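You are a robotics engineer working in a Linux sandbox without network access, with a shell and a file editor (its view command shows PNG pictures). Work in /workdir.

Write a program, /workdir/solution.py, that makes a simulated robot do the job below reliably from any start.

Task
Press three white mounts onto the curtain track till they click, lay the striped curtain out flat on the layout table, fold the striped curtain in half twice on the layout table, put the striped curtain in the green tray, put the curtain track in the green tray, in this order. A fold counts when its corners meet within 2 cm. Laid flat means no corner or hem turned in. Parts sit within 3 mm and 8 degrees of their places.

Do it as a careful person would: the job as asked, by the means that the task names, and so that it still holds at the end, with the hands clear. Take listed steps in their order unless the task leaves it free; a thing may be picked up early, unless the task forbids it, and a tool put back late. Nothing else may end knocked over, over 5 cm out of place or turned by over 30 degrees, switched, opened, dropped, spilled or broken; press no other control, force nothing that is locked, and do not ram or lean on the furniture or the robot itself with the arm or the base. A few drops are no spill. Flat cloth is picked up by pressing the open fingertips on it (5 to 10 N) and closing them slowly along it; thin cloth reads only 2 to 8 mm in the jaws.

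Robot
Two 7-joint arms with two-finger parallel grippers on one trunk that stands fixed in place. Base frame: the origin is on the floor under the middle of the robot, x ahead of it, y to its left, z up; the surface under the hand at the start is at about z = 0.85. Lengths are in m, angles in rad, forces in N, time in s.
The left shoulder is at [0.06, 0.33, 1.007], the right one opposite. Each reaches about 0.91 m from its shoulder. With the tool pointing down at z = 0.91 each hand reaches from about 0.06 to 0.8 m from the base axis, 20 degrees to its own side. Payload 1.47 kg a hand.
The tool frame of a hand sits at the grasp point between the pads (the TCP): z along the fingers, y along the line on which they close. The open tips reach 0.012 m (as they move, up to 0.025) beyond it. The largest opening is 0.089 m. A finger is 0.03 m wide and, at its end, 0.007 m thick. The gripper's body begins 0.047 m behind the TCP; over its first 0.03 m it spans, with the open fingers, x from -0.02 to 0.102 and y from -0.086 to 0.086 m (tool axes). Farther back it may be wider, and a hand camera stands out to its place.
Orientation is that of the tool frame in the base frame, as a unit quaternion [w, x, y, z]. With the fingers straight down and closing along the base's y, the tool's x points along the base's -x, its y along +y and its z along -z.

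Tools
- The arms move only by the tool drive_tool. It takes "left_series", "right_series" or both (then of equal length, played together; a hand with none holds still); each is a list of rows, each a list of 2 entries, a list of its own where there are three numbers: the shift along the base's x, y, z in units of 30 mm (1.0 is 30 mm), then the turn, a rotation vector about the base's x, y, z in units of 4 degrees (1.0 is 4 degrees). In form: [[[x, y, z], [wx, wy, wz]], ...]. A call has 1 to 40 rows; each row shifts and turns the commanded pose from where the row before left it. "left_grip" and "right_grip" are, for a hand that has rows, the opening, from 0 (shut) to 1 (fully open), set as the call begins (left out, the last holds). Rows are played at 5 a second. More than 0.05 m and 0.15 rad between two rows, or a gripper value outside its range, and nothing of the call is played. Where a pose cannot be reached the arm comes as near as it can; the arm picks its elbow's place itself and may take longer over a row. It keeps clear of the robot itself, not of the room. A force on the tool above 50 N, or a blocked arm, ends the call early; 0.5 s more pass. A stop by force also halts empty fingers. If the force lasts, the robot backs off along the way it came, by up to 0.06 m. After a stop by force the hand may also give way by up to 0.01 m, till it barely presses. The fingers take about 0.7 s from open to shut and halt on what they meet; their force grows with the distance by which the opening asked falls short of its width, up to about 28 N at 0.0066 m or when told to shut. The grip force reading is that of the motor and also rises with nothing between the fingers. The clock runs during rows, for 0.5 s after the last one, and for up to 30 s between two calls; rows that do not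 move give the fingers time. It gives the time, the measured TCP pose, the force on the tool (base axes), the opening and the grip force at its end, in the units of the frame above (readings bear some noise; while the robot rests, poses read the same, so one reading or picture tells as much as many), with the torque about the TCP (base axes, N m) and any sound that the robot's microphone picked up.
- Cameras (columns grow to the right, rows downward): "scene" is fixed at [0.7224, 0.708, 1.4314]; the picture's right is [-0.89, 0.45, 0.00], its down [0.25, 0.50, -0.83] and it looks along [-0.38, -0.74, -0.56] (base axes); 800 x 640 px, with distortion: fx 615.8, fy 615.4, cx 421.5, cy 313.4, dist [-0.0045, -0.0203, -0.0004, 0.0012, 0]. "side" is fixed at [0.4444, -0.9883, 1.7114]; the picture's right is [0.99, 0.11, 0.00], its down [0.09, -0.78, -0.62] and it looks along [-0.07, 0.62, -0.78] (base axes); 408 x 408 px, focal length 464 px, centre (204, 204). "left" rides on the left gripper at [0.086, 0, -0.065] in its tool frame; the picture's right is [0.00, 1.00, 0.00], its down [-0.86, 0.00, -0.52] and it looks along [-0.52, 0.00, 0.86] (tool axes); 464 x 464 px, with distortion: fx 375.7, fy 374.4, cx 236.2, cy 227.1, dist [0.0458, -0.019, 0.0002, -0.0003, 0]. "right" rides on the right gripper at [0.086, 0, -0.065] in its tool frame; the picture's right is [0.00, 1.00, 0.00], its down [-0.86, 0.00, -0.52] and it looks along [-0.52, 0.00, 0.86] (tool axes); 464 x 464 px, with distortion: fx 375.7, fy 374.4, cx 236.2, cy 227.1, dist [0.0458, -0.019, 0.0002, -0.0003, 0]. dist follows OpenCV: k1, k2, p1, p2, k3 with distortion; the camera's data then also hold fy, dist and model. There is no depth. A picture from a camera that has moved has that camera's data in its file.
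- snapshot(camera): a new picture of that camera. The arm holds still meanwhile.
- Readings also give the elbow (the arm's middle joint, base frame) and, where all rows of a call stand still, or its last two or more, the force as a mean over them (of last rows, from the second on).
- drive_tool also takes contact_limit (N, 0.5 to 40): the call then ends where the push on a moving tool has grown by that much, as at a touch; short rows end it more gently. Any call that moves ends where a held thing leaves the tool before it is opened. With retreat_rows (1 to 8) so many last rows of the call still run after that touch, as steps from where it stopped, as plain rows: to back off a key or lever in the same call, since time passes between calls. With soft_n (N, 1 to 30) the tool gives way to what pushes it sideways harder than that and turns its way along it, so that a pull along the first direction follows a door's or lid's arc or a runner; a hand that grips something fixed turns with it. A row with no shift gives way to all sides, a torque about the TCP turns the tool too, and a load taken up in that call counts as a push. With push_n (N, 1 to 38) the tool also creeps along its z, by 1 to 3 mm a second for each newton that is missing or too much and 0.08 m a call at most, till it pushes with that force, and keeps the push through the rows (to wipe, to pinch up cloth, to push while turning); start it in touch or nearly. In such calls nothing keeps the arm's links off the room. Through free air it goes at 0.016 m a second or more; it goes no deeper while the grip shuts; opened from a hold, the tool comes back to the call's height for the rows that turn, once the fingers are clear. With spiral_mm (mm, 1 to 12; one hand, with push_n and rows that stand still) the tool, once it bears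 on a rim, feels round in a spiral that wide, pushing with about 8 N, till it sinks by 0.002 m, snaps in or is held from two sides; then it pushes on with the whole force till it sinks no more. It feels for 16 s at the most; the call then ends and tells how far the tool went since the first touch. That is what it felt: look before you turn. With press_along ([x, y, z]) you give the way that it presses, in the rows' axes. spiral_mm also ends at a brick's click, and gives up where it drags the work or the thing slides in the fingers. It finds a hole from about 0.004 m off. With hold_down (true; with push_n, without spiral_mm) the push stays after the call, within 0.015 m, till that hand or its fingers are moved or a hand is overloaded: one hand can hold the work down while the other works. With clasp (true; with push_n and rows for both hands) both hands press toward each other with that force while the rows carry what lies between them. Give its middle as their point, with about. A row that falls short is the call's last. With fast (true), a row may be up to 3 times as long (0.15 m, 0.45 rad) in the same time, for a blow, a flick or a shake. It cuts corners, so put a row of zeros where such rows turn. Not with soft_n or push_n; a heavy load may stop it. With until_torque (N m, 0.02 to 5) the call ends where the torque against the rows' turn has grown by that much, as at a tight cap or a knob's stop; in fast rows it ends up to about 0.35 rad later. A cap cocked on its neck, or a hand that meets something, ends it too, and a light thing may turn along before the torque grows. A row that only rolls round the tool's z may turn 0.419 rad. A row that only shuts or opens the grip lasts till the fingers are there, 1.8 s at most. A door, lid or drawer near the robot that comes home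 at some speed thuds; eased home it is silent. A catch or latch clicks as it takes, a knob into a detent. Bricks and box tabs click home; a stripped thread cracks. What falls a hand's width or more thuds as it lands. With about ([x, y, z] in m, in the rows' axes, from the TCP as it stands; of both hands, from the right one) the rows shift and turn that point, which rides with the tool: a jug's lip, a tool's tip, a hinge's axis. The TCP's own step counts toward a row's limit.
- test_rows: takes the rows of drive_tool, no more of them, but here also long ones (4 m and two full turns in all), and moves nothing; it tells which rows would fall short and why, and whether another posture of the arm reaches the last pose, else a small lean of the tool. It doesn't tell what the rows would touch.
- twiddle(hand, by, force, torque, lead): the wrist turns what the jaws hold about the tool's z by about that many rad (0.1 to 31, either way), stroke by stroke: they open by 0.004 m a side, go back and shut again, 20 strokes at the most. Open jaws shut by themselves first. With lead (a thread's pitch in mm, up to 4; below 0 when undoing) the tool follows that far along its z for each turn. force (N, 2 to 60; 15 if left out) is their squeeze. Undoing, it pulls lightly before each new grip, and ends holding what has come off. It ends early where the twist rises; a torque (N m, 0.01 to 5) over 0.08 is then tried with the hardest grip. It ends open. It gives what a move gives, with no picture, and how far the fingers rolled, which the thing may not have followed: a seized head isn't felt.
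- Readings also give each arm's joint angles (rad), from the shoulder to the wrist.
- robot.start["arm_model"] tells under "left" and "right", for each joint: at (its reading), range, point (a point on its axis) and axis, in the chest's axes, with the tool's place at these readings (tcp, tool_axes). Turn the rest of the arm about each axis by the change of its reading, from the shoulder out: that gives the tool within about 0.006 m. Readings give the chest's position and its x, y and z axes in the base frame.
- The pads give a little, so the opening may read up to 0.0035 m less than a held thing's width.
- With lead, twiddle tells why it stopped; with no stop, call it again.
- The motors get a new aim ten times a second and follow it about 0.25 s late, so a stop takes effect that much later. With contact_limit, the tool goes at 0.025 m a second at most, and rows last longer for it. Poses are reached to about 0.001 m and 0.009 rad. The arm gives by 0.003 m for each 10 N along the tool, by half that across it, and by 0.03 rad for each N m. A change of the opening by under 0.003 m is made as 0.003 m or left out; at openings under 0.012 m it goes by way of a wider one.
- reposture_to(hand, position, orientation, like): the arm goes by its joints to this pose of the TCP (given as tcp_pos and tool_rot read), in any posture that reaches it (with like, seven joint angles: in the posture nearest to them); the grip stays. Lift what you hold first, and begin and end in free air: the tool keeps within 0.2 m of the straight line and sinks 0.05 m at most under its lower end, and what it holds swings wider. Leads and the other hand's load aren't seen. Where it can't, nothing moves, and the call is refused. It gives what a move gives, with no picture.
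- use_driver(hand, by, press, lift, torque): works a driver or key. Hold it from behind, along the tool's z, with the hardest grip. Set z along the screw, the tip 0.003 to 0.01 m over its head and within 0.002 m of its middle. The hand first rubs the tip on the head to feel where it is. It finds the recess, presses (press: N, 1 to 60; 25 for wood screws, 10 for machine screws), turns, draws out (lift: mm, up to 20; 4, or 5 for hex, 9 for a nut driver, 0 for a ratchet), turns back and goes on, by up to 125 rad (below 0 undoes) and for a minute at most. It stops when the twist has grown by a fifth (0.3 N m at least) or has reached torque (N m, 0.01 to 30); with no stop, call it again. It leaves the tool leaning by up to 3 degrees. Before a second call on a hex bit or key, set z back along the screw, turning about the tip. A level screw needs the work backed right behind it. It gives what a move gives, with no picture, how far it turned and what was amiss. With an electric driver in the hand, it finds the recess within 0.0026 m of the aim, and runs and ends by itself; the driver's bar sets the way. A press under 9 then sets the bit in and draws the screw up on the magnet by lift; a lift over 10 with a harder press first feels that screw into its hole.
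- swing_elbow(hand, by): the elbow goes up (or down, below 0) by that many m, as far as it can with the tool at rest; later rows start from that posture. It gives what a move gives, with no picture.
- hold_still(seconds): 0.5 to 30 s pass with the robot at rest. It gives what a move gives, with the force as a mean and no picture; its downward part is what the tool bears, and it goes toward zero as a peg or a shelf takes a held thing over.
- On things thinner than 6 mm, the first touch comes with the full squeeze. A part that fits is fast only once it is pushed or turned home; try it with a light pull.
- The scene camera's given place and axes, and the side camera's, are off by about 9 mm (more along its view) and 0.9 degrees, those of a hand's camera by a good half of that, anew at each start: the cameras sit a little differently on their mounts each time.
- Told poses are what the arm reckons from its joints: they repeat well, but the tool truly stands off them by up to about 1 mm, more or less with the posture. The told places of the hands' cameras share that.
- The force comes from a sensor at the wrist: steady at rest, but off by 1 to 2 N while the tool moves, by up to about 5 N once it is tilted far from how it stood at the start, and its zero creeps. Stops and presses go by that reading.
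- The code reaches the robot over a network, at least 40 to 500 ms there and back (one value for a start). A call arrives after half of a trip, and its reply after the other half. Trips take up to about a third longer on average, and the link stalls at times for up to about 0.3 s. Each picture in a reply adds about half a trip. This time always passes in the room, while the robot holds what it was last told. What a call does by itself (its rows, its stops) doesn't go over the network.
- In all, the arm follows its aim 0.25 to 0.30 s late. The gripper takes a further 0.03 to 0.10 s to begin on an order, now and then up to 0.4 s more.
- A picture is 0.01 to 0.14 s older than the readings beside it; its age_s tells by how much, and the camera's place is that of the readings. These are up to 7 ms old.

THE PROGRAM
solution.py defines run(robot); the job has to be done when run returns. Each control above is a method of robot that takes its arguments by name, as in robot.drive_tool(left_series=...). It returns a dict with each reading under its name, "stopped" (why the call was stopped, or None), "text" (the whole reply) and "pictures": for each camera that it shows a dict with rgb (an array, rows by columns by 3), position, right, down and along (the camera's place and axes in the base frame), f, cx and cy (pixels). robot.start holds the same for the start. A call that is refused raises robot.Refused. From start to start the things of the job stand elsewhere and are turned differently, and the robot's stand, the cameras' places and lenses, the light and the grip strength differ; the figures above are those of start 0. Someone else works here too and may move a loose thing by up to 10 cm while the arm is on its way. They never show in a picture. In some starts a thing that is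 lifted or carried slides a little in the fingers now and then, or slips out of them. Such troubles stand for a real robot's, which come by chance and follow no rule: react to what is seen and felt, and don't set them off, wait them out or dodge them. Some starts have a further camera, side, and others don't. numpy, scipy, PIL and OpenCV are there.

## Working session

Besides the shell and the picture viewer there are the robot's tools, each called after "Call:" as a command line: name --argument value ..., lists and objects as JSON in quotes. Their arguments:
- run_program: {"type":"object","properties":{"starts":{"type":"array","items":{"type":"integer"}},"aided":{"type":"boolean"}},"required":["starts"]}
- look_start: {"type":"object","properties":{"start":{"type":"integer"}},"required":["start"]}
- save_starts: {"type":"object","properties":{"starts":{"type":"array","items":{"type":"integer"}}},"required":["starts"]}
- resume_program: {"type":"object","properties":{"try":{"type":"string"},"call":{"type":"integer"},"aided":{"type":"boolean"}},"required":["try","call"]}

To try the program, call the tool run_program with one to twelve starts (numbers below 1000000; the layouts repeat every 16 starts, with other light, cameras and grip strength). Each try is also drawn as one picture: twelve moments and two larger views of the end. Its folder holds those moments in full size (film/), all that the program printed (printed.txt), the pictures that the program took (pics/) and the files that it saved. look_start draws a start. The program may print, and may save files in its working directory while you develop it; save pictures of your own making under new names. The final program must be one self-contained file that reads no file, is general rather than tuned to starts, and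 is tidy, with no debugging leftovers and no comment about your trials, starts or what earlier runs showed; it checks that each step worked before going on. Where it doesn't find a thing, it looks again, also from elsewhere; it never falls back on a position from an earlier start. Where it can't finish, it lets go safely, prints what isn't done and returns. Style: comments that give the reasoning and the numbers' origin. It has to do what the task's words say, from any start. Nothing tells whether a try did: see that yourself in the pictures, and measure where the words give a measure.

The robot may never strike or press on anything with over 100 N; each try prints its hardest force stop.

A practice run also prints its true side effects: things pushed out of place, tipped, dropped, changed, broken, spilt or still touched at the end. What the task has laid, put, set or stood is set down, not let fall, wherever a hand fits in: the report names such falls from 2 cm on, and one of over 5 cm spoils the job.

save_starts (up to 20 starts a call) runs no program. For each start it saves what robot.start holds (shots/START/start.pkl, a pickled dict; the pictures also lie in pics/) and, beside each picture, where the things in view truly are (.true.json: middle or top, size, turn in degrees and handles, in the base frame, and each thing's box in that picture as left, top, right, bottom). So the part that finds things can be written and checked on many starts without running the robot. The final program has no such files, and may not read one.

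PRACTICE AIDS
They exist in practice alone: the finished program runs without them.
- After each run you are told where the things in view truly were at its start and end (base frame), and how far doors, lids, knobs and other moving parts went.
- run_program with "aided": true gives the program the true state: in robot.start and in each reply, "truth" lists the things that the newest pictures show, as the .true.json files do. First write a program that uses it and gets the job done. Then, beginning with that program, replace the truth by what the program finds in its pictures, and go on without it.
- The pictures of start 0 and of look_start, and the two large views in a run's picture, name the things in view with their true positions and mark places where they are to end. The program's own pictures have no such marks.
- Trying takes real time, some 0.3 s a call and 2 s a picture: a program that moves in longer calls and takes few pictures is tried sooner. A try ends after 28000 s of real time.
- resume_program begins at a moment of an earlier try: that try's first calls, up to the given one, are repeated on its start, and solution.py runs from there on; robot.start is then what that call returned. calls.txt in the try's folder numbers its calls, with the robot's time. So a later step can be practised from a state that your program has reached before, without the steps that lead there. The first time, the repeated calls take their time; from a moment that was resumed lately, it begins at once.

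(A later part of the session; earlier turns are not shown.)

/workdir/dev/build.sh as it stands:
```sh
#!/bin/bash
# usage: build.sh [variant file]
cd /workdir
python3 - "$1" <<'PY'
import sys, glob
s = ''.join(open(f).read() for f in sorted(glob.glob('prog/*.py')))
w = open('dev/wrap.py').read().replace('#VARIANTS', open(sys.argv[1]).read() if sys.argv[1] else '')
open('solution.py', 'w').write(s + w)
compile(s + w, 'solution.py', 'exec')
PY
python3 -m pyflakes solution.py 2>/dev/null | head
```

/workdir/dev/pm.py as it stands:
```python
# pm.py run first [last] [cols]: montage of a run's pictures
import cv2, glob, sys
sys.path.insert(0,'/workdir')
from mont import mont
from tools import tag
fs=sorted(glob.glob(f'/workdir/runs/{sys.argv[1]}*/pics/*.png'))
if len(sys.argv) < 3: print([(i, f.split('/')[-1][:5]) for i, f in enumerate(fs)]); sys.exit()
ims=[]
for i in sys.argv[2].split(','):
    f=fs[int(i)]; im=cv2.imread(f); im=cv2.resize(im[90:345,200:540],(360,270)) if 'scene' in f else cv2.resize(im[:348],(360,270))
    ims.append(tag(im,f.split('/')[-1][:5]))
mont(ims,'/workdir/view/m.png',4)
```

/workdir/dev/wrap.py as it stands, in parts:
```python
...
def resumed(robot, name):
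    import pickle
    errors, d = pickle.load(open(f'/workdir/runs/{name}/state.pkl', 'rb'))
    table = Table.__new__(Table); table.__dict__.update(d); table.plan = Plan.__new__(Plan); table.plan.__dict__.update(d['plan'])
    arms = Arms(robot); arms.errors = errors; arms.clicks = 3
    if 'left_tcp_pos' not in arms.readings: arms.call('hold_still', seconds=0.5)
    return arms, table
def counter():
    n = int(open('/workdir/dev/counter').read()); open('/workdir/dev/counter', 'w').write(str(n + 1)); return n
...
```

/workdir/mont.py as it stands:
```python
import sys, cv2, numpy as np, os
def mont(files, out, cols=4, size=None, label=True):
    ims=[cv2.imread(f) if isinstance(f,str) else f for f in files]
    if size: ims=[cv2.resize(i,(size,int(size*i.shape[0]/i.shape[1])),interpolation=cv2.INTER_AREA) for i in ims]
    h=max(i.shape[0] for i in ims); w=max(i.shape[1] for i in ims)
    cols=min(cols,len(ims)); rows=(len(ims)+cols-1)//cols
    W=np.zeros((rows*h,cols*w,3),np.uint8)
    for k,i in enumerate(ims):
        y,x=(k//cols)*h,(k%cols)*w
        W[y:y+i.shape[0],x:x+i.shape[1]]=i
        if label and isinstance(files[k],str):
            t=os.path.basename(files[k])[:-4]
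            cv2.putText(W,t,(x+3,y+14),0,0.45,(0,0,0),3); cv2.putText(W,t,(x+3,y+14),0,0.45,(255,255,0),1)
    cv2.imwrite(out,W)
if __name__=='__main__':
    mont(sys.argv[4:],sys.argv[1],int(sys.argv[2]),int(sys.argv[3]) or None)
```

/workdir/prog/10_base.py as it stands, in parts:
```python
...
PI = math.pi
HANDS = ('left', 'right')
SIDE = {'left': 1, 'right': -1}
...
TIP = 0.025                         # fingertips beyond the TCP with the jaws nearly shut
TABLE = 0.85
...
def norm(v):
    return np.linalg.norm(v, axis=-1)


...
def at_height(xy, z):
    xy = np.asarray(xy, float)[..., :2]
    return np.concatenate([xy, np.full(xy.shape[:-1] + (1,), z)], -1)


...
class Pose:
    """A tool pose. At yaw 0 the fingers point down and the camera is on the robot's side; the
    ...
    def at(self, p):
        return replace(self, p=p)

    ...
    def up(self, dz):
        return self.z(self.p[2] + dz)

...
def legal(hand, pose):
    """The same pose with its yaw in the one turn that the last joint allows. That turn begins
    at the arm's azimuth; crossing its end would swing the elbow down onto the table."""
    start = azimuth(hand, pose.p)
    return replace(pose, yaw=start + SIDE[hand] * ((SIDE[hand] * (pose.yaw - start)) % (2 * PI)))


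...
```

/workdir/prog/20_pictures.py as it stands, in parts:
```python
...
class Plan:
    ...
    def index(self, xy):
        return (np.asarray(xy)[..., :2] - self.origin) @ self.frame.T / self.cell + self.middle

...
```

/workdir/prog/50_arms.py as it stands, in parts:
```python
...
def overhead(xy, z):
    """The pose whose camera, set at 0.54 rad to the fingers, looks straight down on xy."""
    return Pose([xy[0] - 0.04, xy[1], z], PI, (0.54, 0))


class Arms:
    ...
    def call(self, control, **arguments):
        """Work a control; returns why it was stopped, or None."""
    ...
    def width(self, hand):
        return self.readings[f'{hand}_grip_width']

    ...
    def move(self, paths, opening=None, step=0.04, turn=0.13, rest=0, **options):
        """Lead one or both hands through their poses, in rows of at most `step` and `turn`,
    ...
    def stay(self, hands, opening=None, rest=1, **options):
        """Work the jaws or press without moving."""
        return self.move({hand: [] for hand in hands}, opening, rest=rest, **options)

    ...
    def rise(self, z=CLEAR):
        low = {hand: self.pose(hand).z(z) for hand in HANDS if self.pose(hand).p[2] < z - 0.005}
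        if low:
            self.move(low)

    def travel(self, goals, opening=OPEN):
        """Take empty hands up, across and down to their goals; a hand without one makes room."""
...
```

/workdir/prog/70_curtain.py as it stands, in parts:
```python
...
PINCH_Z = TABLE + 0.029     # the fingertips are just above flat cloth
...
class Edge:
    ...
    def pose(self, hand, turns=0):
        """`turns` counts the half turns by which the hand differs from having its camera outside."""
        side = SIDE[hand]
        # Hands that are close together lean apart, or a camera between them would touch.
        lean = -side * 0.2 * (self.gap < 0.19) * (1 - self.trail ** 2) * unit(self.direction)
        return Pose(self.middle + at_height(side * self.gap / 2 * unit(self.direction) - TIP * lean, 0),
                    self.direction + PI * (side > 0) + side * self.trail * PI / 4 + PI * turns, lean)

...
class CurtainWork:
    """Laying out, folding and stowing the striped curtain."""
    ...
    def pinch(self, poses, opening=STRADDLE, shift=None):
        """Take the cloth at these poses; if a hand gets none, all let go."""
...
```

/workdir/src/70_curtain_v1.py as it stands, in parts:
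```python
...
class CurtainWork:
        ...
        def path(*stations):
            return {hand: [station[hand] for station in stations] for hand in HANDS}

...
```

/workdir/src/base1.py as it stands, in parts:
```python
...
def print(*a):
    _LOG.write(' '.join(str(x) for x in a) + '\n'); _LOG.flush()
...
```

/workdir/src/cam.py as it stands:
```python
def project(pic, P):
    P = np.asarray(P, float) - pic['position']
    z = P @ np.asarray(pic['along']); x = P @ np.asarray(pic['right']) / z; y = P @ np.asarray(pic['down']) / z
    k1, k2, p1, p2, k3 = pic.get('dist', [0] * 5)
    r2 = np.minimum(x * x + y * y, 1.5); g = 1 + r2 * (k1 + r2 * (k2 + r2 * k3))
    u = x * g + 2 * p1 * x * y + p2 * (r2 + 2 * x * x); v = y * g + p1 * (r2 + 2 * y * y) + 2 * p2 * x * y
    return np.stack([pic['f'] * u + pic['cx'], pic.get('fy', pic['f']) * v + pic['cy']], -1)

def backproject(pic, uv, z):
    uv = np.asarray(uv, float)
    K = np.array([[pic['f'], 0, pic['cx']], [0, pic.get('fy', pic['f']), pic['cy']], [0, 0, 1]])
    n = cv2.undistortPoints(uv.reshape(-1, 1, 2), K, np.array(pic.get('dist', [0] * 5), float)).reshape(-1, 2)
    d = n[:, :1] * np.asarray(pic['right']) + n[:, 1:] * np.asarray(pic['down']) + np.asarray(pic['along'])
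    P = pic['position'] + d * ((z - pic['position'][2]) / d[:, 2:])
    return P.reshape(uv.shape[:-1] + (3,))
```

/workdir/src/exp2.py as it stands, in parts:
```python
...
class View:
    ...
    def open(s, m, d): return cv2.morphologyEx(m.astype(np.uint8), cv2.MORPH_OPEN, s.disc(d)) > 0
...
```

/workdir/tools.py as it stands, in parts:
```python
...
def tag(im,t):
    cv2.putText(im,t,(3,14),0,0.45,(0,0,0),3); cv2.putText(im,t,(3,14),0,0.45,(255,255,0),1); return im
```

```bash
cd /workdir && cat runs/035_start10/printed.txt | head -30; python3 dev/ls.py 035_start10 24 50 -a -c; python3 dev/pm.py 035_start10
```

```text
look [[691, 159, 851], [285, 147, 851], [283, -179, 853], [686, -165, 851]] 0.863 0.96 gaps []
look [[252, 71, 854], [251, 64, 854], [432, -203, 852], [439, -200, 852]] 0.865 0.5 gaps [7, 7]
held [[256, 72, 854], [254, 65, 855], [285, 48, 888], [287, 62, 869]] 0.892 0.25 gaps [7, 50, 48, 35, 35, 23]
look [[258, 67, 852], [257, 60, 854], [249, 87, 861], [284, 83, 859]] 0.872 0.27 gaps [7, 23, 29, 31, 35, 35]
tow [[306, 6, 852], [303, 0, 853], [301, 29, 861], [336, 13, 859]] 0.897 0.24 gaps [6, 25, 30, 31, 35, 38]
tow [[357, -119, 852], [353, -125, 853], [357, -96, 861], [387, -119, 859]] 0.897 0.24 gaps [7, 24, 30, 30, 35, 37]
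tow [[389, -273, 853], [384, -280, 854], [395, -252, 861], [419, -281, 859]] 0.958 0.2 gaps [8, 23, 30, 31, 35, 37]
tow [[386, -368, 857], [383, -377, 856], [390, -349, 865], [415, -381, 863]] 0.919 0.23 gaps [9, 21, 30, 32, 32, 40]
tow [[387, -445, 857], [384, -454, 856], [392, -426, 865], [416, -459, 863]] 0.901 0.24 gaps [9, 21, 30, 32, 33, 40]
tray [[386, -452, 857], [383, -460, 856], [392, -432, 865], [415, -465, 863]] 0.879 0.26 gaps [8, 22, 30, 32, 33, 40]
 [24 snaps {camera: scene} t=235]
24 > second_fold
24 > pinch {left: [ .5833 -.089  .879 ] yaw=4.5209  right: [ .4392 -.1852 .879 ] yaw=-3.3334 } .052
 [25 drive l8 r8 {fast: True g: .58 g: .58} t=239]
 [26 drive l2 r2 {} t=240] | l [.5833 -.0884 .9443] F[.3 .1 -.2] w.0516 gf0.0 | r [.4395 -.1849 .9455] F[-.1 -.5 .0] w.052 gf0.2
 [27 drive l3 r3 {} t=242] | l [.5831 -.0891 .8795] F[.5 -.1 -.4] w.0516 gf0.0 | r [.4396 -.1857 .8787] F[-.3 -.1 .1] w.052 gf0.1
 [28 drive l2 r2 {push_n: 7} t=243] | l [.5834 -.0891 .8745] F[.3 .1 1.1] w.052 gf0.2 | r [.4393 -.185 .8745] F[-.4 -.8 2.2] w.052 gf0.2
    T curtain [[.252 .071 .854] [.251 .064 .853] [.432 -.203 .856] [.439 -.199 .855]] top .865 open .5
 [29 drive l1 r1 {push_n: 7 g: .44 g: .44} t=244] | l [.58 -.0861 .8759] F[-.5 -1.7 3.0] w.0393 gf0.9 | r [.4378 -.1798 .8759] F[2.1 1.3 4.8] w.0396 gf1.8
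    T curtain [[.255 .071 .854] [.254 .064 .854] [.431 -.197 .856] [.44 -.197 .858]] top .867 open .5
 [30 drive l1 r1 {push_n: 7 g: .29 g: .29} t=246] | l [.5761 -.0845 .8767] F[-2.8 -2.8 7.3] w.0244 gf1.6 | r [.4369 -.1761 .877] F[3.9 .9 7.1] w.0256 gf1.1
    T curtain [[.255 .071 .854] [.254 .064 .854] [.431 -.186 .856] [.44 -.188 .858]] top .874 open .49
 [31 drive l1 r1 {push_n: 7 g: .15 g: .15} t=246] | l [.5729 -.0814 .8767] F[-2.5 -3.4 6.4] w.0123 gf1.2 | r [.4341 -.1718 .8771] F[4.4 .8 6.3] w.0127 gf1.0
    T curtain [[.256 .071 .854] [.255 .064 .854] [.431 -.176 .869] [.438 -.176 .85]] top .874 open .48
 [32 drive l1 r1 {push_n: 7 g: .0 g: .0} t=248] | l [.5687 -.0785 .8763] F[-5.7 -4.5 7.2] w.002 gf27.7 | r [.4321 -.1663 .8769] F[6.0 2.5 5.2] w.0032 gf8.3
    T curtain [[.256 .072 .854] [.254 .065 .854] [.427 -.165 .87] [.439 -.168 .851]] top .872 open .47
 [33 drive l3 r3 {} t=249] | l [.5676 -.0772 .8787] F[-5.8 -4.0 .4] w.002 gf28.3 | r [.4308 -.1665 .8818] F[5.8 3.2 .0] w.0029 gf7.4
    T curtain [[.256 .072 .854] [.254 .065 .854] [.426 -.166 .875] [.438 -.168 .856]] top .877 open .47
 [34 drive l10 r10 {} t=252] | l [.5024 .0372 .9871] F[-1.3 -.7 -.1] w.002 gf27.8 | r [.3544 -.061 .9847] F[1.5 .3 .0] w.0023 gf7.1
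    T curtain [[.256 .072 .854] [.254 .065 .854] [.351 -.063 .977] [.365 -.054 .96]] top .985 open .29
 [35 drive l4 r4 {} t=253] | l [.4605 .0965 .9757] F[.5 -.1 -.1] w.002 gf28.4 | r [.3165 .0018 .9754] F[-.1 -.3 .1] w.0023 gf5.5
    T curtain [[.256 .072 .854] [.254 .065 .854] [.313 .0 .967] [.327 .009 .951]] top .973 open .25
 [36 snaps {camera: left} t=253]
36 < find_corner [.4166 .183 ]
 [37 snaps {camera: right} t=253]
37 < find_corner [.2485 .068 ]
 [38 drive l7 r7 {} t=255] | l [.4166 .1413 .8955] F[-.4 -.3 -.3] w.002 gf27.8 | r [.2863 .0533 .896] F[.3 .2 .4] w.0023 gf6.6
    T curtain [[.256 .072 .854] [.254 .065 .855] [.285 .048 .888] [.287 .062 .869]] top .892 open .25
 [39 snaps {camera: scene} t=255]
 [40 drive l1 r1 {} t=256] | l [.4176 .143 .8868] F[-.9 -.9 .9] w.002 gf27.9 | r [.2868 .0523 .8859] F[1.1 .5 1.1] w.0023 gf7.4
    T curtain [[.258 .069 .855] [.256 .062 .855] [.285 .047 .879] [.288 .061 .86]] top .883 open .25
 [41 drive l1 r1 {g: .22 g: .22} t=257] | l [.4183 .143 .8857] F[.3 .1 .1] w.02 gf0.1 | r [.2863 .0518 .885] F[-.3 -.5 .2] w.0196 gf0.1
    T curtain [[.258 .068 .855] [.256 .061 .855] [.288 .049 .882] [.297 .062 .859]] top .882 open .25
 [42 drive l5 r5 {} t=259] | l [.4241 .1818 .8863] F[-.1 .1 -.2] w.02 gf0.0 | r [.2471 .0593 .8862] F[-.3 -.4 -.1] w.0196 gf0.1
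    T curtain [[.258 .067 .852] [.257 .06 .854] [.249 .087 .861] [.284 .083 .859]] top .873 open .27
 [43 drive l1 r1 {} t=260] | l [.4256 .1815 .9061] F[.5 .0 -.2] w.02 gf0.0 | r [.2479 .06 .9061] F[.4 -.1 .0] w.0196 gf0.0
 [44 drive l1 r1 {g: .67 g: .67} t=261] | l [.4256 .1814 .9063] F[.2 .1 -.2] w.0601 gf0.1 | r [.2478 .0601 .9064] F[-.1 -.6 .0] w.0595 gf0.1
 [45 drive l2 r2 {} t=262]
 [46 drive l9 r9 {fast: True g: 1.0 g: 1.0} t=264]
 [47 snaps {camera: left} t=264]
47 < cloth flaw inf rag .012 box [[.348 -.066] [.506 .062] [.43 .179] [.243 .082]] corners []
 [48 snaps {camera: scene} t=264]
48 > into_tray
 [49 drive l8 r8 {fast: True g: 1.0 g: 1.0} t=267]
 [50 snaps {camera: right} t=267]
50 < find_tray ([ .484 -.481] .0
50 > pinch {right: [.4221 .0045 .879 ] yaw=0.6816 } .04
[(0, '171_l'), (1, '173_l'), (2, '174_s'), (3, '185_l'), (4, '186_r'), (5, '196_l'), (6, '197_s'), (7, '210_l'), (8, '211_r'), (9, '213_s'), (10, '221_l'), (11, '222_s'), (12, '224_r'), (13, '236_s'), (14, '238_s'), (15, '240_s'), (16, '242_s'), (17, '244_s'), (18, '249_r'), (19, '250_s')]
```

```bash
cd /workdir && cat >> dev/wrap_extra.py <<'EOF'
EOF
rm dev/wrap_extra.py
cat > dev/var8.py <<'EOF'
A = np.array([-0.565, 0.825]); L = np.array([0.825, 0.565])
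def rel(arms, text, cam='scene'):
    arms.call('snapshot', camera=cam)
    for t in arms.readings.get('truth') or []:
        if t['name'] == 'striped curtain':
            c = np.array(t['own_corners']); o = c[:2, :2].mean(0)
            print(text, [(int(1000 * (p[:2] - o) @ A), int(1000 * (p[:2] - o) @ L), int(1000 * (p[2] - TABLE))) for p in c[2:]], 'low', (o * 1000).astype(int), 'max', max(int(1000 * norm(a - b)) for a in c for b in c))
def shift(arms, ahead=0, out=0, h=None, hands=HANDS, **kw):
    goals = {}
    for hand in hands:
        p = arms.pose(hand); q = p.p + at_height(ahead * A + out * SIDE[hand] * L, 0)
        if h is not None: q[2] = TABLE + TIP + h
        goals[hand] = p.at(q)
    return arms.move(goals, **kw)
def top(arms, text):
    arms.travel({'left': overhead((0.38, 0.06), 1.05)}); rel(arms, text, 'left')
def run(robot):
    arms, table = resumed(robot, '007_start10'); W = CurtainWork(arms, table); v = counter(); print('V', v)
    if v == 0:
        arms.stay(HANDS, 0.06, rest=3); rel(arms, 'open')
    if v == 1:
        arms.stay(HANDS, 0.02, rest=2); rel(arms, 'open')
        shift(arms, 0.03, 0.01, step=0.01); rel(arms, 'swept')
    if v == 2:
        shift(arms, -0.005, 0, 0.04); arms.stay(HANDS, 0.07, rest=3); rel(arms, 'open')
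    arms.rise(); top(arms, 'end')
EOF
echo 0 > dev/counter; dev/build.sh dev/var8.py
```

```text
(no output)
```

Call:
resume_program --try "035_start10" --call 180 --aided true

```text
start 10: the program ran to its end; ended at 261 s after 5 calls; force stops 0; side effects: none; picture: runs/036_start10/film.png
truly, at the start (base frame, m): curtain track middle [0.658, -0.145, 0.86], turned -166.0 degrees; track mount middle [0.698, 0.057, 0.861], turned -150.0 degrees; track mount middle [0.616, 0.248, 0.861], turned 143.0 degrees; track mount middle [0.574, -0.012, 0.861], turned -86.0 degrees; striped curtain middle [0.457, 0.256, 0.868], its own corners [[0.441, 0.374, 0.851], [0.349, 0.249, 0.851], [0.572, 0.192, 0.851], [0.522, 0.348, 0.851]], 26% lying open; layout table top [0.54, -0.1, 0.85], turned -90.0 degrees; green tray top [0.485, -0.48, 0.854], turned -90.0 degrees
truly, at the end (base frame, m): curtain track middle [0.74, -0.405, 0.86], turned -90.0 degrees; track mount middle [0.739, -0.29, 0.873], turned -120.0 degrees; track mount middle [0.74, -0.52, 0.873], turned 159.0 degrees; track mount middle [0.74, -0.405, 0.873], turned 64.0 degrees; striped curtain middle [0.376, 0.062, 0.854], its own corners [[0.256, 0.071, 0.853], [0.254, 0.064, 0.854], [0.248, 0.081, 0.865], [0.292, 0.043, 0.862]], 26% lying open; layout table top [0.54, -0.1, 0.85], turned -90.0 degrees; green tray top [0.485, -0.48, 0.854], turned -90.0 degrees; kit tray middle [0.485, -0.48, 0.867], turned -90.0 degrees
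V 0
open [(15, 1, 16), (-37, 33, 27)] low [255  67] max 62
end [(15, 1, 15), (-41, 16, 12)] low [255  67] max 58
```

Call:
resume_program --try "035_start10" --call 180 --aided true

```text
start 10: the program ran to its end; ended at 262 s after 7 calls; force stops 0; side effects: none; picture: runs/037_start10/film.png
truly, at the start (base frame, m): curtain track middle [0.658, -0.145, 0.86], turned -166.0 degrees; track mount middle [0.698, 0.057, 0.861], turned -150.0 degrees; track mount middle [0.616, 0.248, 0.861], turned 143.0 degrees; track mount middle [0.574, -0.012, 0.861], turned -86.0 degrees; striped curtain middle [0.457, 0.256, 0.868], its own corners [[0.441, 0.374, 0.851], [0.349, 0.249, 0.851], [0.572, 0.192, 0.851], [0.522, 0.348, 0.851]], 26% lying open; layout table top [0.54, -0.1, 0.85], turned -90.0 degrees; green tray top [0.485, -0.48, 0.854], turned -90.0 degrees
truly, at the end (base frame, m): curtain track middle [0.74, -0.405, 0.86], turned -90.0 degrees; track mount middle [0.739, -0.29, 0.873], turned -120.0 degrees; track mount middle [0.74, -0.52, 0.873], turned 159.0 degrees; track mount middle [0.74, -0.405, 0.873], turned 64.0 degrees; striped curtain middle [0.375, 0.064, 0.854], its own corners [[0.256, 0.071, 0.853], [0.254, 0.064, 0.853], [0.246, 0.079, 0.864], [0.274, 0.072, 0.861]], 27% lying open; layout table top [0.54, -0.1, 0.85], turned -90.0 degrees; green tray top [0.485, -0.48, 0.854], turned -90.0 degrees; kit tray middle [0.485, -0.48, 0.867], turned -90.0 degrees
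V 1
open [(-11, 35, 39), (-25, 29, 20)] low [255  68] max 52
swept [(10, 4, 23), (-7, 19, 12)] low [255  67] max 25
end [(14, 0, 14), (-7, 18, 11)] low [255  67] max 29
```

Call:
resume_program --try "035_start10" --call 180 --aided true

```text
start 10: the program ran to its end; ended at 263 s after 6 calls; force stops 0; side effects: none; picture: runs/038_start10/film.png
truly, at the start (base frame, m): curtain track middle [0.658, -0.145, 0.86], turned -166.0 degrees; track mount middle [0.698, 0.057, 0.861], turned -150.0 degrees; track mount middle [0.616, 0.248, 0.861], turned 143.0 degrees; track mount middle [0.574, -0.012, 0.861], turned -86.0 degrees; striped curtain middle [0.457, 0.256, 0.868], its own corners [[0.441, 0.374, 0.851], [0.349, 0.249, 0.851], [0.572, 0.192, 0.851], [0.522, 0.348, 0.851]], 26% lying open; layout table top [0.54, -0.1, 0.85], turned -90.0 degrees; green tray top [0.485, -0.48, 0.854], turned -90.0 degrees
truly, at the end (base frame, m): curtain track middle [0.74, -0.405, 0.86], turned -90.0 degrees; track mount middle [0.739, -0.29, 0.873], turned -120.0 degrees; track mount middle [0.74, -0.52, 0.873], turned 159.0 degrees; track mount middle [0.74, -0.405, 0.873], turned 64.0 degrees; striped curtain middle [0.377, 0.062, 0.854], its own corners [[0.256, 0.072, 0.853], [0.254, 0.064, 0.853], [0.242, 0.084, 0.86], [0.296, 0.036, 0.861]], 27% lying open; layout table top [0.54, -0.1, 0.85], turned -90.0 degrees; green tray top [0.485, -0.48, 0.854], turned -90.0 degrees; kit tray middle [0.485, -0.48, 0.867], turned -90.0 degrees
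V 2
open [(20, -1, 10), (-49, 15, 11)] low [255  68] max 72
end [(20, -1, 10), (-49, 15, 11)] low [255  68] max 72
```

```bash
cd /workdir && cat > dev/lastpics.py <<'EOF'
# lastpics.py run... : the last hand picture of each run, cropped
import cv2, glob, sys
sys.path.insert(0,'/workdir')
from mont import mont
from tools import tag
ims=[]
for r in sys.argv[1:]:
    f=[f for f in sorted(glob.glob(f'/workdir/runs/{r}*/pics/*.png')) if 'left' in f or 'right' in f][-1]
    ims.append(tag(cv2.imread(f)[:380],r))
mont(ims,'/workdir/view/m.png',3)
EOF
python3 dev/lastpics.py 036 037 038
```

```text
(no output)
```

View /workdir/view/m.png

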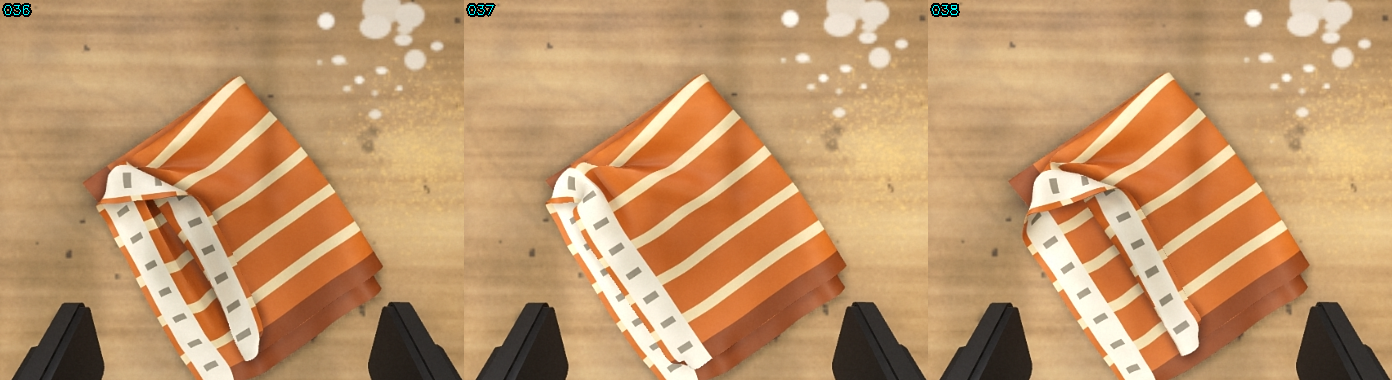

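```bash
cd /workdir && cat > dev/var8.py <<'EOF'
A = np.array([-0.565, 0.825]); L = np.array([0.825, 0.565])
def rel(arms, text, cam='scene'):
    arms.call('snapshot', camera=cam)
    for t in arms.readings.get('truth') or []:
        if t['name'] == 'striped curtain':
            c = np.array(t['own_corners']); o = c[:2, :2].mean(0); r = arms.pose('right').p
            f = lambda p, z=TABLE: (int(1000 * (p[:2] - o) @ A), int(1000 * (p[:2] - o) @ L), int(1000 * (p[2] - z)))
            print(text, [f(p) for p in c[2:]], 'tcp', f(r, TABLE + TIP) if r[2] < 0.95 else (o * 1000).astype(int), 'max', max(int(1000 * norm(a - b)) for a in c for b in c))
def shift(arms, ahead=0, out=0, h=None, hands=HANDS, **kw):
    goals = {}
    for hand in hands:
        p = arms.pose(hand); q = p.p + at_height(ahead * A + out * SIDE[hand] * L, 0)
        if h is not None: q[2] = TABLE + TIP + h
        goals[hand] = p.at(q)
    return arms.move(goals, **kw)
def top(arms, text):
    arms.travel({'left': overhead((0.36, 0.06), 1.05)}); rel(arms, text, 'left')
def run(robot):
    arms, table = resumed(robot, '007_start10'); W = CurtainWork(arms, table); v = counter(); print('V', v)
    F, hs = [(0.028, 0.011), (0.022, 0.011), (0.036, 0.011)][v]
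    end_r = np.array([0.4355, -0.2015]); low = np.array([0.2535, 0.0675]); width = 0.204; inset = 0.013
    op = F + 0.009
    P = lambda base, hand, ahead, z: legal(hand, Pose(at_height(base + ahead * A + (inset if hand == 'right' else width - inset) * L, z), 0.6 + PI))
    W.pinch({h: P(end_r, h, F - op / 2, PINCH_Z) for h in HANDS}, op, op / 2 * A); rel(arms, 'pinched'); print([arms.width(h) for h in HANDS])
    Z = TABLE + TIP
    arms.move({h: [P(end_r, h, F + 0.015, Z + 0.045), P(end_r, h, F + 0.06, Z + 0.095), P(end_r, h, F + 0.13, Z + 0.112), P(low, h, -0.08, Z + 0.1), P(low, h, -F - 0.016, Z + 0.06), P(low, h, -F, Z + hs)] for h in HANDS}, step=0.03)
    rel(arms, 'held')
    shift(arms, 0.008, opening=0.018); rel(arms, 'open')
    shift(arms, F + 0.012, step=0.01); rel(arms, 'swept')
    arms.rise(); top(arms, 'end')
EOF
echo 0 > dev/counter; dev/build.sh dev/var8.py; grep -n "snap" runs/035_start10/calls.txt | sed -n 1,40p | cut -c1-80 | tail -22 | head -8
```

```text
51:51 57.2 s snapshot
54:54 62.4 s snapshot
58:58 66.7 s snapshot
60:60 70.3 s snapshot
67:67 78.1 s snapshot
72:72 84.2 s snapshot
73:73 84.3 s snapshot
77:77 90.7 s snapshot
```

Call:
resume_program --try "035_start10" --call 166 --aided true

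```text
start 10: the program ran to its end; ended at 259 s after 19 calls; force stops 0; side effects: none; picture: runs/039_start10/film.png
truly, at the start (base frame, m): curtain track middle [0.658, -0.145, 0.86], turned -166.0 degrees; track mount middle [0.698, 0.057, 0.861], turned -150.0 degrees; track mount middle [0.616, 0.248, 0.861], turned 143.0 degrees; track mount middle [0.574, -0.012, 0.861], turned -86.0 degrees; striped curtain middle [0.457, 0.256, 0.868], its own corners [[0.441, 0.374, 0.851], [0.349, 0.249, 0.851], [0.572, 0.192, 0.851], [0.522, 0.348, 0.851]], 26% lying open; layout table top [0.54, -0.1, 0.85], turned -90.0 degrees; green tray top [0.485, -0.48, 0.854], turned -90.0 degrees
truly, at the end (base frame, m): curtain track middle [0.74, -0.405, 0.86], turned -90.0 degrees; track mount middle [0.739, -0.29, 0.873], turned -120.0 degrees; track mount middle [0.74, -0.52, 0.873], turned 159.0 degrees; track mount middle [0.74, -0.405, 0.873], turned 64.0 degrees; striped curtain middle [0.384, 0.054, 0.855], its own corners [[0.254, 0.07, 0.853], [0.251, 0.063, 0.853], [0.245, 0.059, 0.856], [0.441, 0.013, 0.874]], 26% lying open; layout table top [0.54, -0.1, 0.85], turned -90.0 degrees; green tray top [0.485, -0.48, 0.854], turned -90.0 degrees; kit tray middle [0.485, -0.48, 0.867], turned -90.0 degrees
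V 0
pinched [(-295, 0, 18), (-308, 17, 8)] tcp (-296, 12, 5) max 312
[0.0023, 0.002]
held [(-26, -1, 23), (-159, 124, 27)] tcp (-26, 13, 11) max 204
open [(-11, -4, 29), (-160, 123, 26)] tcp (-19, 13, 11) max 204
swept [(-1, -10, 6), (-150, 125, 24)] tcp (20, 14, 11) max 202
end [(-1, -10, 6), (-150, 125, 24)] tcp [252  66] max 202
```

Call:
resume_program --try "035_start10" --call 166 --aided true

```text
start 10: the program ran to its end; ended at 258 s after 19 calls; force stops 0; side effects: none; picture: runs/040_start10/film.png
truly, at the start (base frame, m): curtain track middle [0.658, -0.145, 0.86], turned -166.0 degrees; track mount middle [0.698, 0.057, 0.861], turned -150.0 degrees; track mount middle [0.616, 0.248, 0.861], turned 143.0 degrees; track mount middle [0.574, -0.012, 0.861], turned -86.0 degrees; striped curtain middle [0.457, 0.256, 0.868], its own corners [[0.441, 0.374, 0.851], [0.349, 0.249, 0.851], [0.572, 0.192, 0.851], [0.522, 0.348, 0.851]], 26% lying open; layout table top [0.54, -0.1, 0.85], turned -90.0 degrees; green tray top [0.485, -0.48, 0.854], turned -90.0 degrees
truly, at the end (base frame, m): curtain track middle [0.74, -0.405, 0.86], turned -90.0 degrees; track mount middle [0.739, -0.29, 0.873], turned -120.0 degrees; track mount middle [0.74, -0.52, 0.873], turned 159.0 degrees; track mount middle [0.74, -0.405, 0.873], turned 64.0 degrees; striped curtain middle [0.383, 0.061, 0.854], its own corners [[0.255, 0.071, 0.853], [0.253, 0.063, 0.853], [0.25, 0.072, 0.857], [0.428, 0.03, 0.864]], 26% lying open; layout table top [0.54, -0.1, 0.85], turned -90.0 degrees; green tray top [0.485, -0.48, 0.854], turned -90.0 degrees; kit tray middle [0.485, -0.48, 0.867], turned -90.0 degrees
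V 1
pinched [(-298, 0, 18), (-304, 22, 5)] tcp (-300, 12, 6) max 308
[0.002, 0.0016]
held [(-19, -2, 22), (-134, 118, 19)] tcp (-20, 10, 10) max 180
open [(-7, 2, 31), (-137, 119, 16)] tcp (-13, 12, 10) max 182
swept [(6, 0, 7), (-129, 122, 14)] tcp (20, 12, 10) max 183
end [(6, 0, 7), (-128, 122, 14)] tcp [254  67] max 183
```

Call:
resume_program --try "035_start10" --call 166 --aided true

```text
start 10: the program ran to its end; ended at 260 s after 19 calls; force stops 0; side effects: none; picture: runs/041_start10/film.png
truly, at the start (base frame, m): curtain track middle [0.658, -0.145, 0.86], turned -166.0 degrees; track mount middle [0.698, 0.057, 0.861], turned -150.0 degrees; track mount middle [0.616, 0.248, 0.861], turned 143.0 degrees; track mount middle [0.574, -0.012, 0.861], turned -86.0 degrees; striped curtain middle [0.457, 0.256, 0.868], its own corners [[0.441, 0.374, 0.851], [0.349, 0.249, 0.851], [0.572, 0.192, 0.851], [0.522, 0.348, 0.851]], 26% lying open; layout table top [0.54, -0.1, 0.85], turned -90.0 degrees; green tray top [0.485, -0.48, 0.854], turned -90.0 degrees
truly, at the end (base frame, m): curtain track middle [0.74, -0.405, 0.86], turned -90.0 degrees; track mount middle [0.739, -0.29, 0.873], turned -120.0 degrees; track mount middle [0.74, -0.52, 0.873], turned 159.0 degrees; track mount middle [0.74, -0.405, 0.873], turned 64.0 degrees; striped curtain middle [0.367, 0.085, 0.854], its own corners [[0.25, 0.088, 0.852], [0.248, 0.08, 0.853], [0.235, 0.101, 0.852], [0.255, 0.088, 0.868]], 27% lying open; layout table top [0.54, -0.1, 0.85], turned -90.0 degrees; green tray top [0.485, -0.48, 0.854], turned -90.0 degrees; kit tray middle [0.485, -0.48, 0.867], turned -90.0 degrees
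V 2
pinched [(-283, 0, 20), (-282, 4, 4)] tcp (-283, 6, 5) max 286
[0.0023, 0.0036]
held [(-28, 0, 27), (-29, 6, 11)] tcp (-29, 9, 12) max 38
open [(-29, 4, 26), (-25, 7, 11)] tcp (-22, 8, 11) max 38
swept [(7, 4, 7), (-5, 6, 10)] tcp (3, 7, 10) max 13
end [(21, -1, 2), (0, 7, 18)] tcp [249  83] max 28
```

```bash
cd /workdir && python3 dev/lastpics.py 039 040 041
```

```text
(no output)
```

View /workdir/view/m.png

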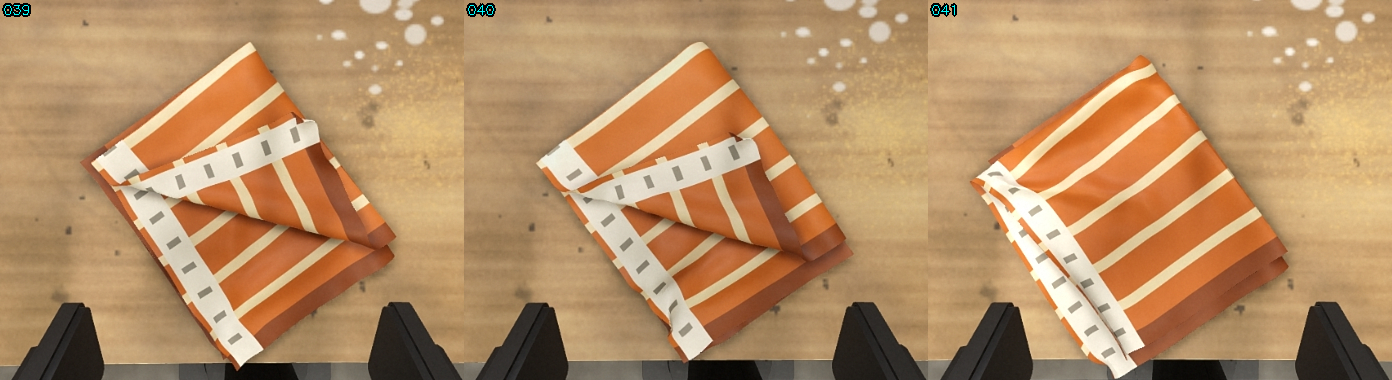

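```bash
cd /workdir && python3 - <<'EOF'
s=open('dev/var8.py').read()
s=s[:s.index('def run(robot)')]+'''
def tilt_pinch(arms, poses, opening, inward, tilt, force=7):
    # poses: fingertip middle at start
    T = lambda p, k, z: replace(p, lean=tilt * inward, p=at_height(p.p[:2] + inward * (k * opening / 2 - TIP * tilt), z))
    arms.travel({h: T(p, 0, 0.945) for h, p in poses.items()}, opening)
    arms.move({h: T(p, 0, PINCH_Z + 0.002) for h, p in poses.items()}, step=0.03)
    arms.stay(poses, rest=3, push_n=force)
    for k in (0.25, 0.5, 0.75, 1):
        arms.move({h: T(p, k, arms.pose(h).p[2]) for h, p in poses.items()}, opening * (1 - k), push_n=force)
    arms.move({hand: arms.pose(hand).up(0.008) for hand in poses}, rest=2)
def run(robot):
    arms, table = resumed(robot, '007_start10'); W = CurtainWork(arms, table); v = counter(); print('V', v)
    F, hs, tilt = [(0.024, 0.014, 0.1), (0.030, 0.014, 0.1), (0.026, 0.014, 0.2)][v]
    end_r = np.array([0.4355, -0.2015]); low = np.array([0.2535, 0.0675]); width = 0.204; inset = 0.013
    op = F + 0.009
    P = lambda base, hand, ahead, z: legal(hand, Pose(at_height(base + ahead * A + (inset if hand == 'right' else width - inset) * L, z), 0.6 + PI))
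    tilt_pinch(arms, {h: P(end_r, h, F - op / 2, PINCH_Z) for h in HANDS}, op, A, tilt); rel(arms, 'pinched'); print([arms.width(h) for h in HANDS])
    Z = TABLE + TIP
    arms.move({h: [P(end_r, h, F + 0.015, Z + 0.045), P(end_r, h, F + 0.06, Z + 0.095), P(end_r, h, F + 0.13, Z + 0.112), P(low, h, -0.08, Z + 0.1), P(low, h, -F - 0.016, Z + 0.06), P(low, h, -F, Z + hs)] for h in HANDS}, step=0.03)
    rel(arms, 'held')
    shift(arms, 0.008, opening=0.018); rel(arms, 'open')
    shift(arms, F + 0.022, step=0.01); rel(arms, 'swept')
    arms.rise(); top(arms, 'end')
'''
open('dev/var8.py','w').write(s)
EOF
echo 0 > dev/counter; dev/build.sh dev/var8.py
```

```text
(no output)
```

Call:
resume_program --try "035_start10" --call 166 --aided true

```text
start 10: the program ran to its end; ended at 260 s after 19 calls; force stops 0; side effects: none; picture: runs/042_start10/film.png
truly, at the start (base frame, m): curtain track middle [0.658, -0.145, 0.86], turned -166.0 degrees; track mount middle [0.698, 0.057, 0.861], turned -150.0 degrees; track mount middle [0.616, 0.248, 0.861], turned 143.0 degrees; track mount middle [0.574, -0.012, 0.861], turned -86.0 degrees; striped curtain middle [0.457, 0.256, 0.868], its own corners [[0.441, 0.374, 0.851], [0.349, 0.249, 0.851], [0.572, 0.192, 0.851], [0.522, 0.348, 0.851]], 26% lying open; layout table top [0.54, -0.1, 0.85], turned -90.0 degrees; green tray top [0.485, -0.48, 0.854], turned -90.0 degrees
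truly, at the end (base frame, m): curtain track middle [0.74, -0.405, 0.86], turned -90.0 degrees; track mount middle [0.739, -0.29, 0.873], turned -120.0 degrees; track mount middle [0.74, -0.52, 0.873], turned 159.0 degrees; track mount middle [0.74, -0.405, 0.873], turned 64.0 degrees; striped curtain middle [0.391, 0.059, 0.855], its own corners [[0.253, 0.068, 0.854], [0.252, 0.06, 0.854], [0.253, 0.068, 0.861], [0.49, -0.01, 0.852]], 27% lying open; layout table top [0.54, -0.1, 0.85], turned -90.0 degrees; green tray top [0.485, -0.48, 0.854], turned -90.0 degrees; kit tray middle [0.485, -0.48, 0.867], turned -90.0 degrees
V 0
pinched [(-300, -1, 19), (-312, 18, 6)] tcp (-302, 11, 6) max 316
[0.002, 0.0016]
held [(-20, 1, 26), (-193, 154, 2)] tcp (-21, 15, 14) max 247
open [(-8, 5, 31), (-195, 153, 2)] tcp (-14, 16, 14) max 249
swept [(3, 2, 11), (-195, 154, 2)] tcp (32, 15, 14) max 249
end [(3, 2, 11), (-195, 154, 2)] tcp [252  64] max 249
```

Call:
resume_program --try "035_start10" --call 166 --aided true

```text
start 10: the program ran to its end; ended at 260 s after 19 calls; force stops 0; side effects: none; picture: runs/043_start10/film.png
truly, at the start (base frame, m): curtain track middle [0.658, -0.145, 0.86], turned -166.0 degrees; track mount middle [0.698, 0.057, 0.861], turned -150.0 degrees; track mount middle [0.616, 0.248, 0.861], turned 143.0 degrees; track mount middle [0.574, -0.012, 0.861], turned -86.0 degrees; striped curtain middle [0.457, 0.256, 0.868], its own corners [[0.441, 0.374, 0.851], [0.349, 0.249, 0.851], [0.572, 0.192, 0.851], [0.522, 0.348, 0.851]], 26% lying open; layout table top [0.54, -0.1, 0.85], turned -90.0 degrees; green tray top [0.485, -0.48, 0.854], turned -90.0 degrees
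truly, at the end (base frame, m): curtain track middle [0.74, -0.405, 0.86], turned -90.0 degrees; track mount middle [0.739, -0.29, 0.873], turned -120.0 degrees; track mount middle [0.74, -0.52, 0.873], turned 159.0 degrees; track mount middle [0.74, -0.405, 0.873], turned 64.0 degrees; striped curtain middle [0.373, 0.065, 0.854], its own corners [[0.251, 0.073, 0.854], [0.249, 0.066, 0.854], [0.24, 0.087, 0.853], [0.268, 0.074, 0.856]], 26% lying open; layout table top [0.54, -0.1, 0.85], turned -90.0 degrees; green tray top [0.485, -0.48, 0.854], turned -90.0 degrees; kit tray middle [0.485, -0.48, 0.867], turned -90.0 degrees
V 1
pinched [(-295, 5, 22), (-293, 3, 10)] tcp (-297, 12, 6) max 297
[0.002, 0.002]
held [(-31, 5, 30), (-30, 4, 18)] tcp (-31, 13, 14) max 41
open [(-32, 13, 34), (-26, 12, 16)] tcp (-25, 13, 14) max 47
swept [(20, 1, 3), (-6, 17, 6)] tcp (26, 14, 13) max 31
end [(20, 1, 3), (-6, 17, 6)] tcp [250  69] max 31
```

Call:
resume_program --try "035_start10" --call 166 --aided true

```text
start 10: the program ran to its end; ended at 260 s after 21 calls; force stops 0; side effects: none; picture: runs/044_start10/film.png
truly, at the start (base frame, m): curtain track middle [0.658, -0.145, 0.86], turned -166.0 degrees; track mount middle [0.698, 0.057, 0.861], turned -150.0 degrees; track mount middle [0.616, 0.248, 0.861], turned 143.0 degrees; track mount middle [0.574, -0.012, 0.861], turned -86.0 degrees; striped curtain middle [0.457, 0.256, 0.868], its own corners [[0.441, 0.374, 0.851], [0.349, 0.249, 0.851], [0.572, 0.192, 0.851], [0.522, 0.348, 0.851]], 26% lying open; layout table top [0.54, -0.1, 0.85], turned -90.0 degrees; green tray top [0.485, -0.48, 0.854], turned -90.0 degrees
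truly, at the end (base frame, m): curtain track middle [0.74, -0.405, 0.86], turned -90.0 degrees; track mount middle [0.739, -0.29, 0.873], turned -120.0 degrees; track mount middle [0.74, -0.52, 0.873], turned 159.0 degrees; track mount middle [0.74, -0.405, 0.873], turned 64.0 degrees; striped curtain middle [0.425, -0.011, 0.852], its own corners [[0.252, 0.071, 0.854], [0.251, 0.064, 0.853], [0.432, -0.203, 0.852], [0.439, -0.199, 0.852]], 50% lying open; layout table top [0.54, -0.1, 0.85], turned -90.0 degrees; green tray top [0.485, -0.48, 0.854], turned -90.0 degrees; kit tray middle [0.485, -0.48, 0.867], turned -90.0 degrees
V 2
pinched [(-325, -3, 2), (-326, 3, 2)] tcp (-305, 12, 45) max 329
[0.0, 0.0]
held [(-325, -3, 2), (-325, 4, 2)] tcp (-26, 14, 14) max 328
open [(-325, -3, 2), (-325, 4, 2)] tcp (-18, 14, 13) max 328
swept [(-325, -3, 2), (-325, 4, 2)] tcp (29, 14, 13) max 328
end [(-325, -3, 2), (-325, 4, 2)] tcp [251  67] max 328
```

```bash
cd /workdir && python3 dev/lastpics.py 042 043 044
```

```text
(no output)
```

View /workdir/view/m.png

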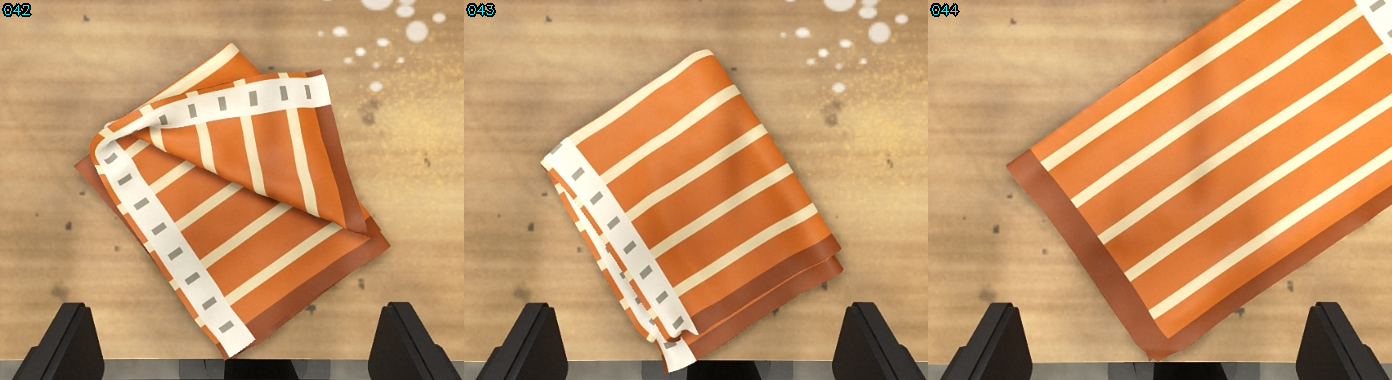

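```bash
cd /workdir && python3 dev/ls.py 044_start10 0 14 -a -c -j | cut -c1-260
```

```text
 [1 drive l8 r8 {fast: True g: .39 g: .39} t=238]
1  J l [.7 1.1 .0 .3 -.1 1.9 1.2] e[.27 .14 1.11] r [.1 -.1 .1 2.2 .2 1.2 -.5] e[.07 -.32 1.3]
    T curtain [[.252 .071 .854] [.251 .064 .854] [.432 -.203 .852] [.439 -.2 .852]] top .865 open .5
 [2 drive l3 r3 {} t=239] | r [.4437 -.1912 .9549] F[-.3 -.4 .3] w.0352 gf0.0
2  J l [.7 1.0 .0 .4 -.1 1.9 1.2] e[.26 .15 1.12] r [.1 -.1 .1 2.2 .2 1.1 -.5] e[.07 -.32 1.3]
 [3 drive l3 r3 {} t=240] | r [.4442 -.1915 .9496] F[-.2 -.3 -.2] w.0352 gf0.0
3  J l [.7 1.1 .0 .3 -.1 1.9 1.2] e[.27 .14 1.1] r [.1 -.1 .1 2.2 .2 1.1 -.5] e[.07 -.32 1.3]
 [4 drive l3 r3 {} t=241] | r [.4441 -.1908 .9476] F[-.2 -.2 .3] w.0352 gf0.0
4  J l [.7 1.0 -.0 .5 -.1 1.8 1.2] e[.26 .15 1.13] r [.1 -.1 .1 2.2 .2 1.1 -.5] e[.07 -.32 1.3]
 [5 drive l5 r5 {} t=242] | r [.4445 -.1913 .9209] F[-.1 -.4 .2] w.0352 gf0.0
5  J l [.7 1.1 -.0 .4 -.0 1.8 1.2] e[.27 .15 1.1] r [.1 -.1 .1 2.3 .2 1.0 -.5] e[.08 -.32 1.3]
 [6 drive l3 r3 {push_n: 7} t=243] | l [.5676 -.0798 .9535] F[.4 .0 -.4] w.0356 gf0.0 | r [.443 -.1904 .9126] F[-.3 -.5 .2] w.0352 gf0.1
6  J l [.7 .9 -.0 .6 -.0 1.7 1.2] e[.26 .15 1.14] r [.1 -.1 .1 2.3 .2 1.0 -.5] e[.08 -.32 1.3]
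 [7 drive l1 r1 {push_n: 7 g: .29 g: .29} t=244] | l [.5696 -.0808 .9531] F[.0 .0 -.3] w.0264 gf0.0 | r [.4422 -.1872 .9129] F[-.1 -.6 .3] w.026 gf0.0
7  J l [.7 1.0 -.0 .5 -.0 1.8 1.2] e[.27 .15 1.11] r [.1 -.1 .1 2.3 .2 1.0 -.5] e[.09 -.32 1.3]
 [8 drive l1 r1 {push_n: 7 g: .2 g: .2} t=246] | l [.5702 -.0798 .9528] F[.1 .3 .1] w.0175 gf0.1 | r [.4393 -.1836 .9129] F[-.3 -.6 .2] w.0172 gf0.0
8  J l [.7 1.0 -.0 .5 -.0 1.8 1.2] e[.27 .15 1.12] r [.1 -.1 .1 2.3 .2 1.0 -.5] e[.08 -.32 1.3]
 [9 drive l1 r1 {push_n: 7 g: .1 g: .1} t=247] | l [.5702 -.0798 .9529] F[-.1 .1 .2] w.0088 gf0.1 | r [.4371 -.1804 .9127] F[-.1 -.5 .1] w.0085 gf0.0
9  J l [.7 1.0 -.0 .5 -.0 1.8 1.2] e[.27 .15 1.12] r [.1 -.1 .1 2.3 .2 1.0 -.5] e[.08 -.32 1.3]
 [10 drive l1 r1 {push_n: 7 g: .0 g: .0} t=248] | l [.5702 -.0799 .9529] F[.0 .1 .0] w.0 gf22.3 | r [.4347 -.1779 .9129] F[.0 -.4 .2] w.0 gf20.4
10  J l [.7 1.0 -.0 .5 -.0 1.8 1.2] e[.27 .15 1.12] r [.1 -.1 .2 2.3 .2 1.0 -.4] e[.08 -.32 1.3]
 [11 drive l3 r3 {} t=249] | l [.569 -.0793 .9604] F[.3 .1 -.5] w.0 gf22.4 | r [.4346 -.1776 .9209] F[-.1 -.4 .1] w.0 gf20.6
11  J l [.7 1.1 -.0 .4 -.0 1.8 1.2] e[.28 .15 1.1] r [.1 -.1 .1 2.3 .2 1.0 -.5] e[.07 -.32 1.3]
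 [12 snaps {camera: scene} t=249]
 [13 drive l15 r15 {} t=253] | l [.4269 .1543 .8897] F[.1 .0 -.2] w.0 gf22.3 | r [.2783 .054 .889] F[-.4 -.7 .2] w.0 gf20.0
13  J l [.6 -.1 -.1 2.4 -.0 .9 1.1] e[.08 .32 1.3] r [.4 .0 .6 2.3 -.0 .9 .5] e[.09 -.28 1.3]
 [14 snaps {camera: scene} t=253]
```

```bash
cd /workdir && python3 - <<'EOF'
s=open('dev/var8.py').read()
s=s[:s.index('def run(robot)')]+'''
def run(robot):
    arms, table = resumed(robot, '007_start10'); W = CurtainWork(arms, table); v = counter(); print('V', v)
    low = np.array([0.250, 0.0695]); Z = TABLE + TIP
    P = lambda a, l, h: legal('right', Pose(at_height(low + a * A + l * L, Z + h), 0.6 + PI))
    for (a, l, da, dl, force) in [[(-0.035, 0.04, 0.015, -0.012, 2), (-0.035, 0.04, 0.01, -0.0, 2)], [(-0.035, 0.04, 0.015, -0.012, 5), (-0.035, 0.04, -0.01, -0.0, 5)]][v]:
        arms.travel({'right': P(a, l, 0.03)}, 0)
        arms.move({'right': P(a, l, 0.01)}); arms.stay(['right'], rest=5, push_n=force); rel(arms, 'pressed')
        shift(arms, da, -dl, hands=['right'], step=0.005, push_n=force); rel(arms, 'slid')
        arms.rise(); arms.stay(['right'], rest=5); rel(arms, 'up')
    top(arms, 'end')
'''
open('dev/var9.py','w').write(s)
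EOF
echo 0 > dev/counter; dev/build.sh dev/var9.py
```

```text
(no output)
```

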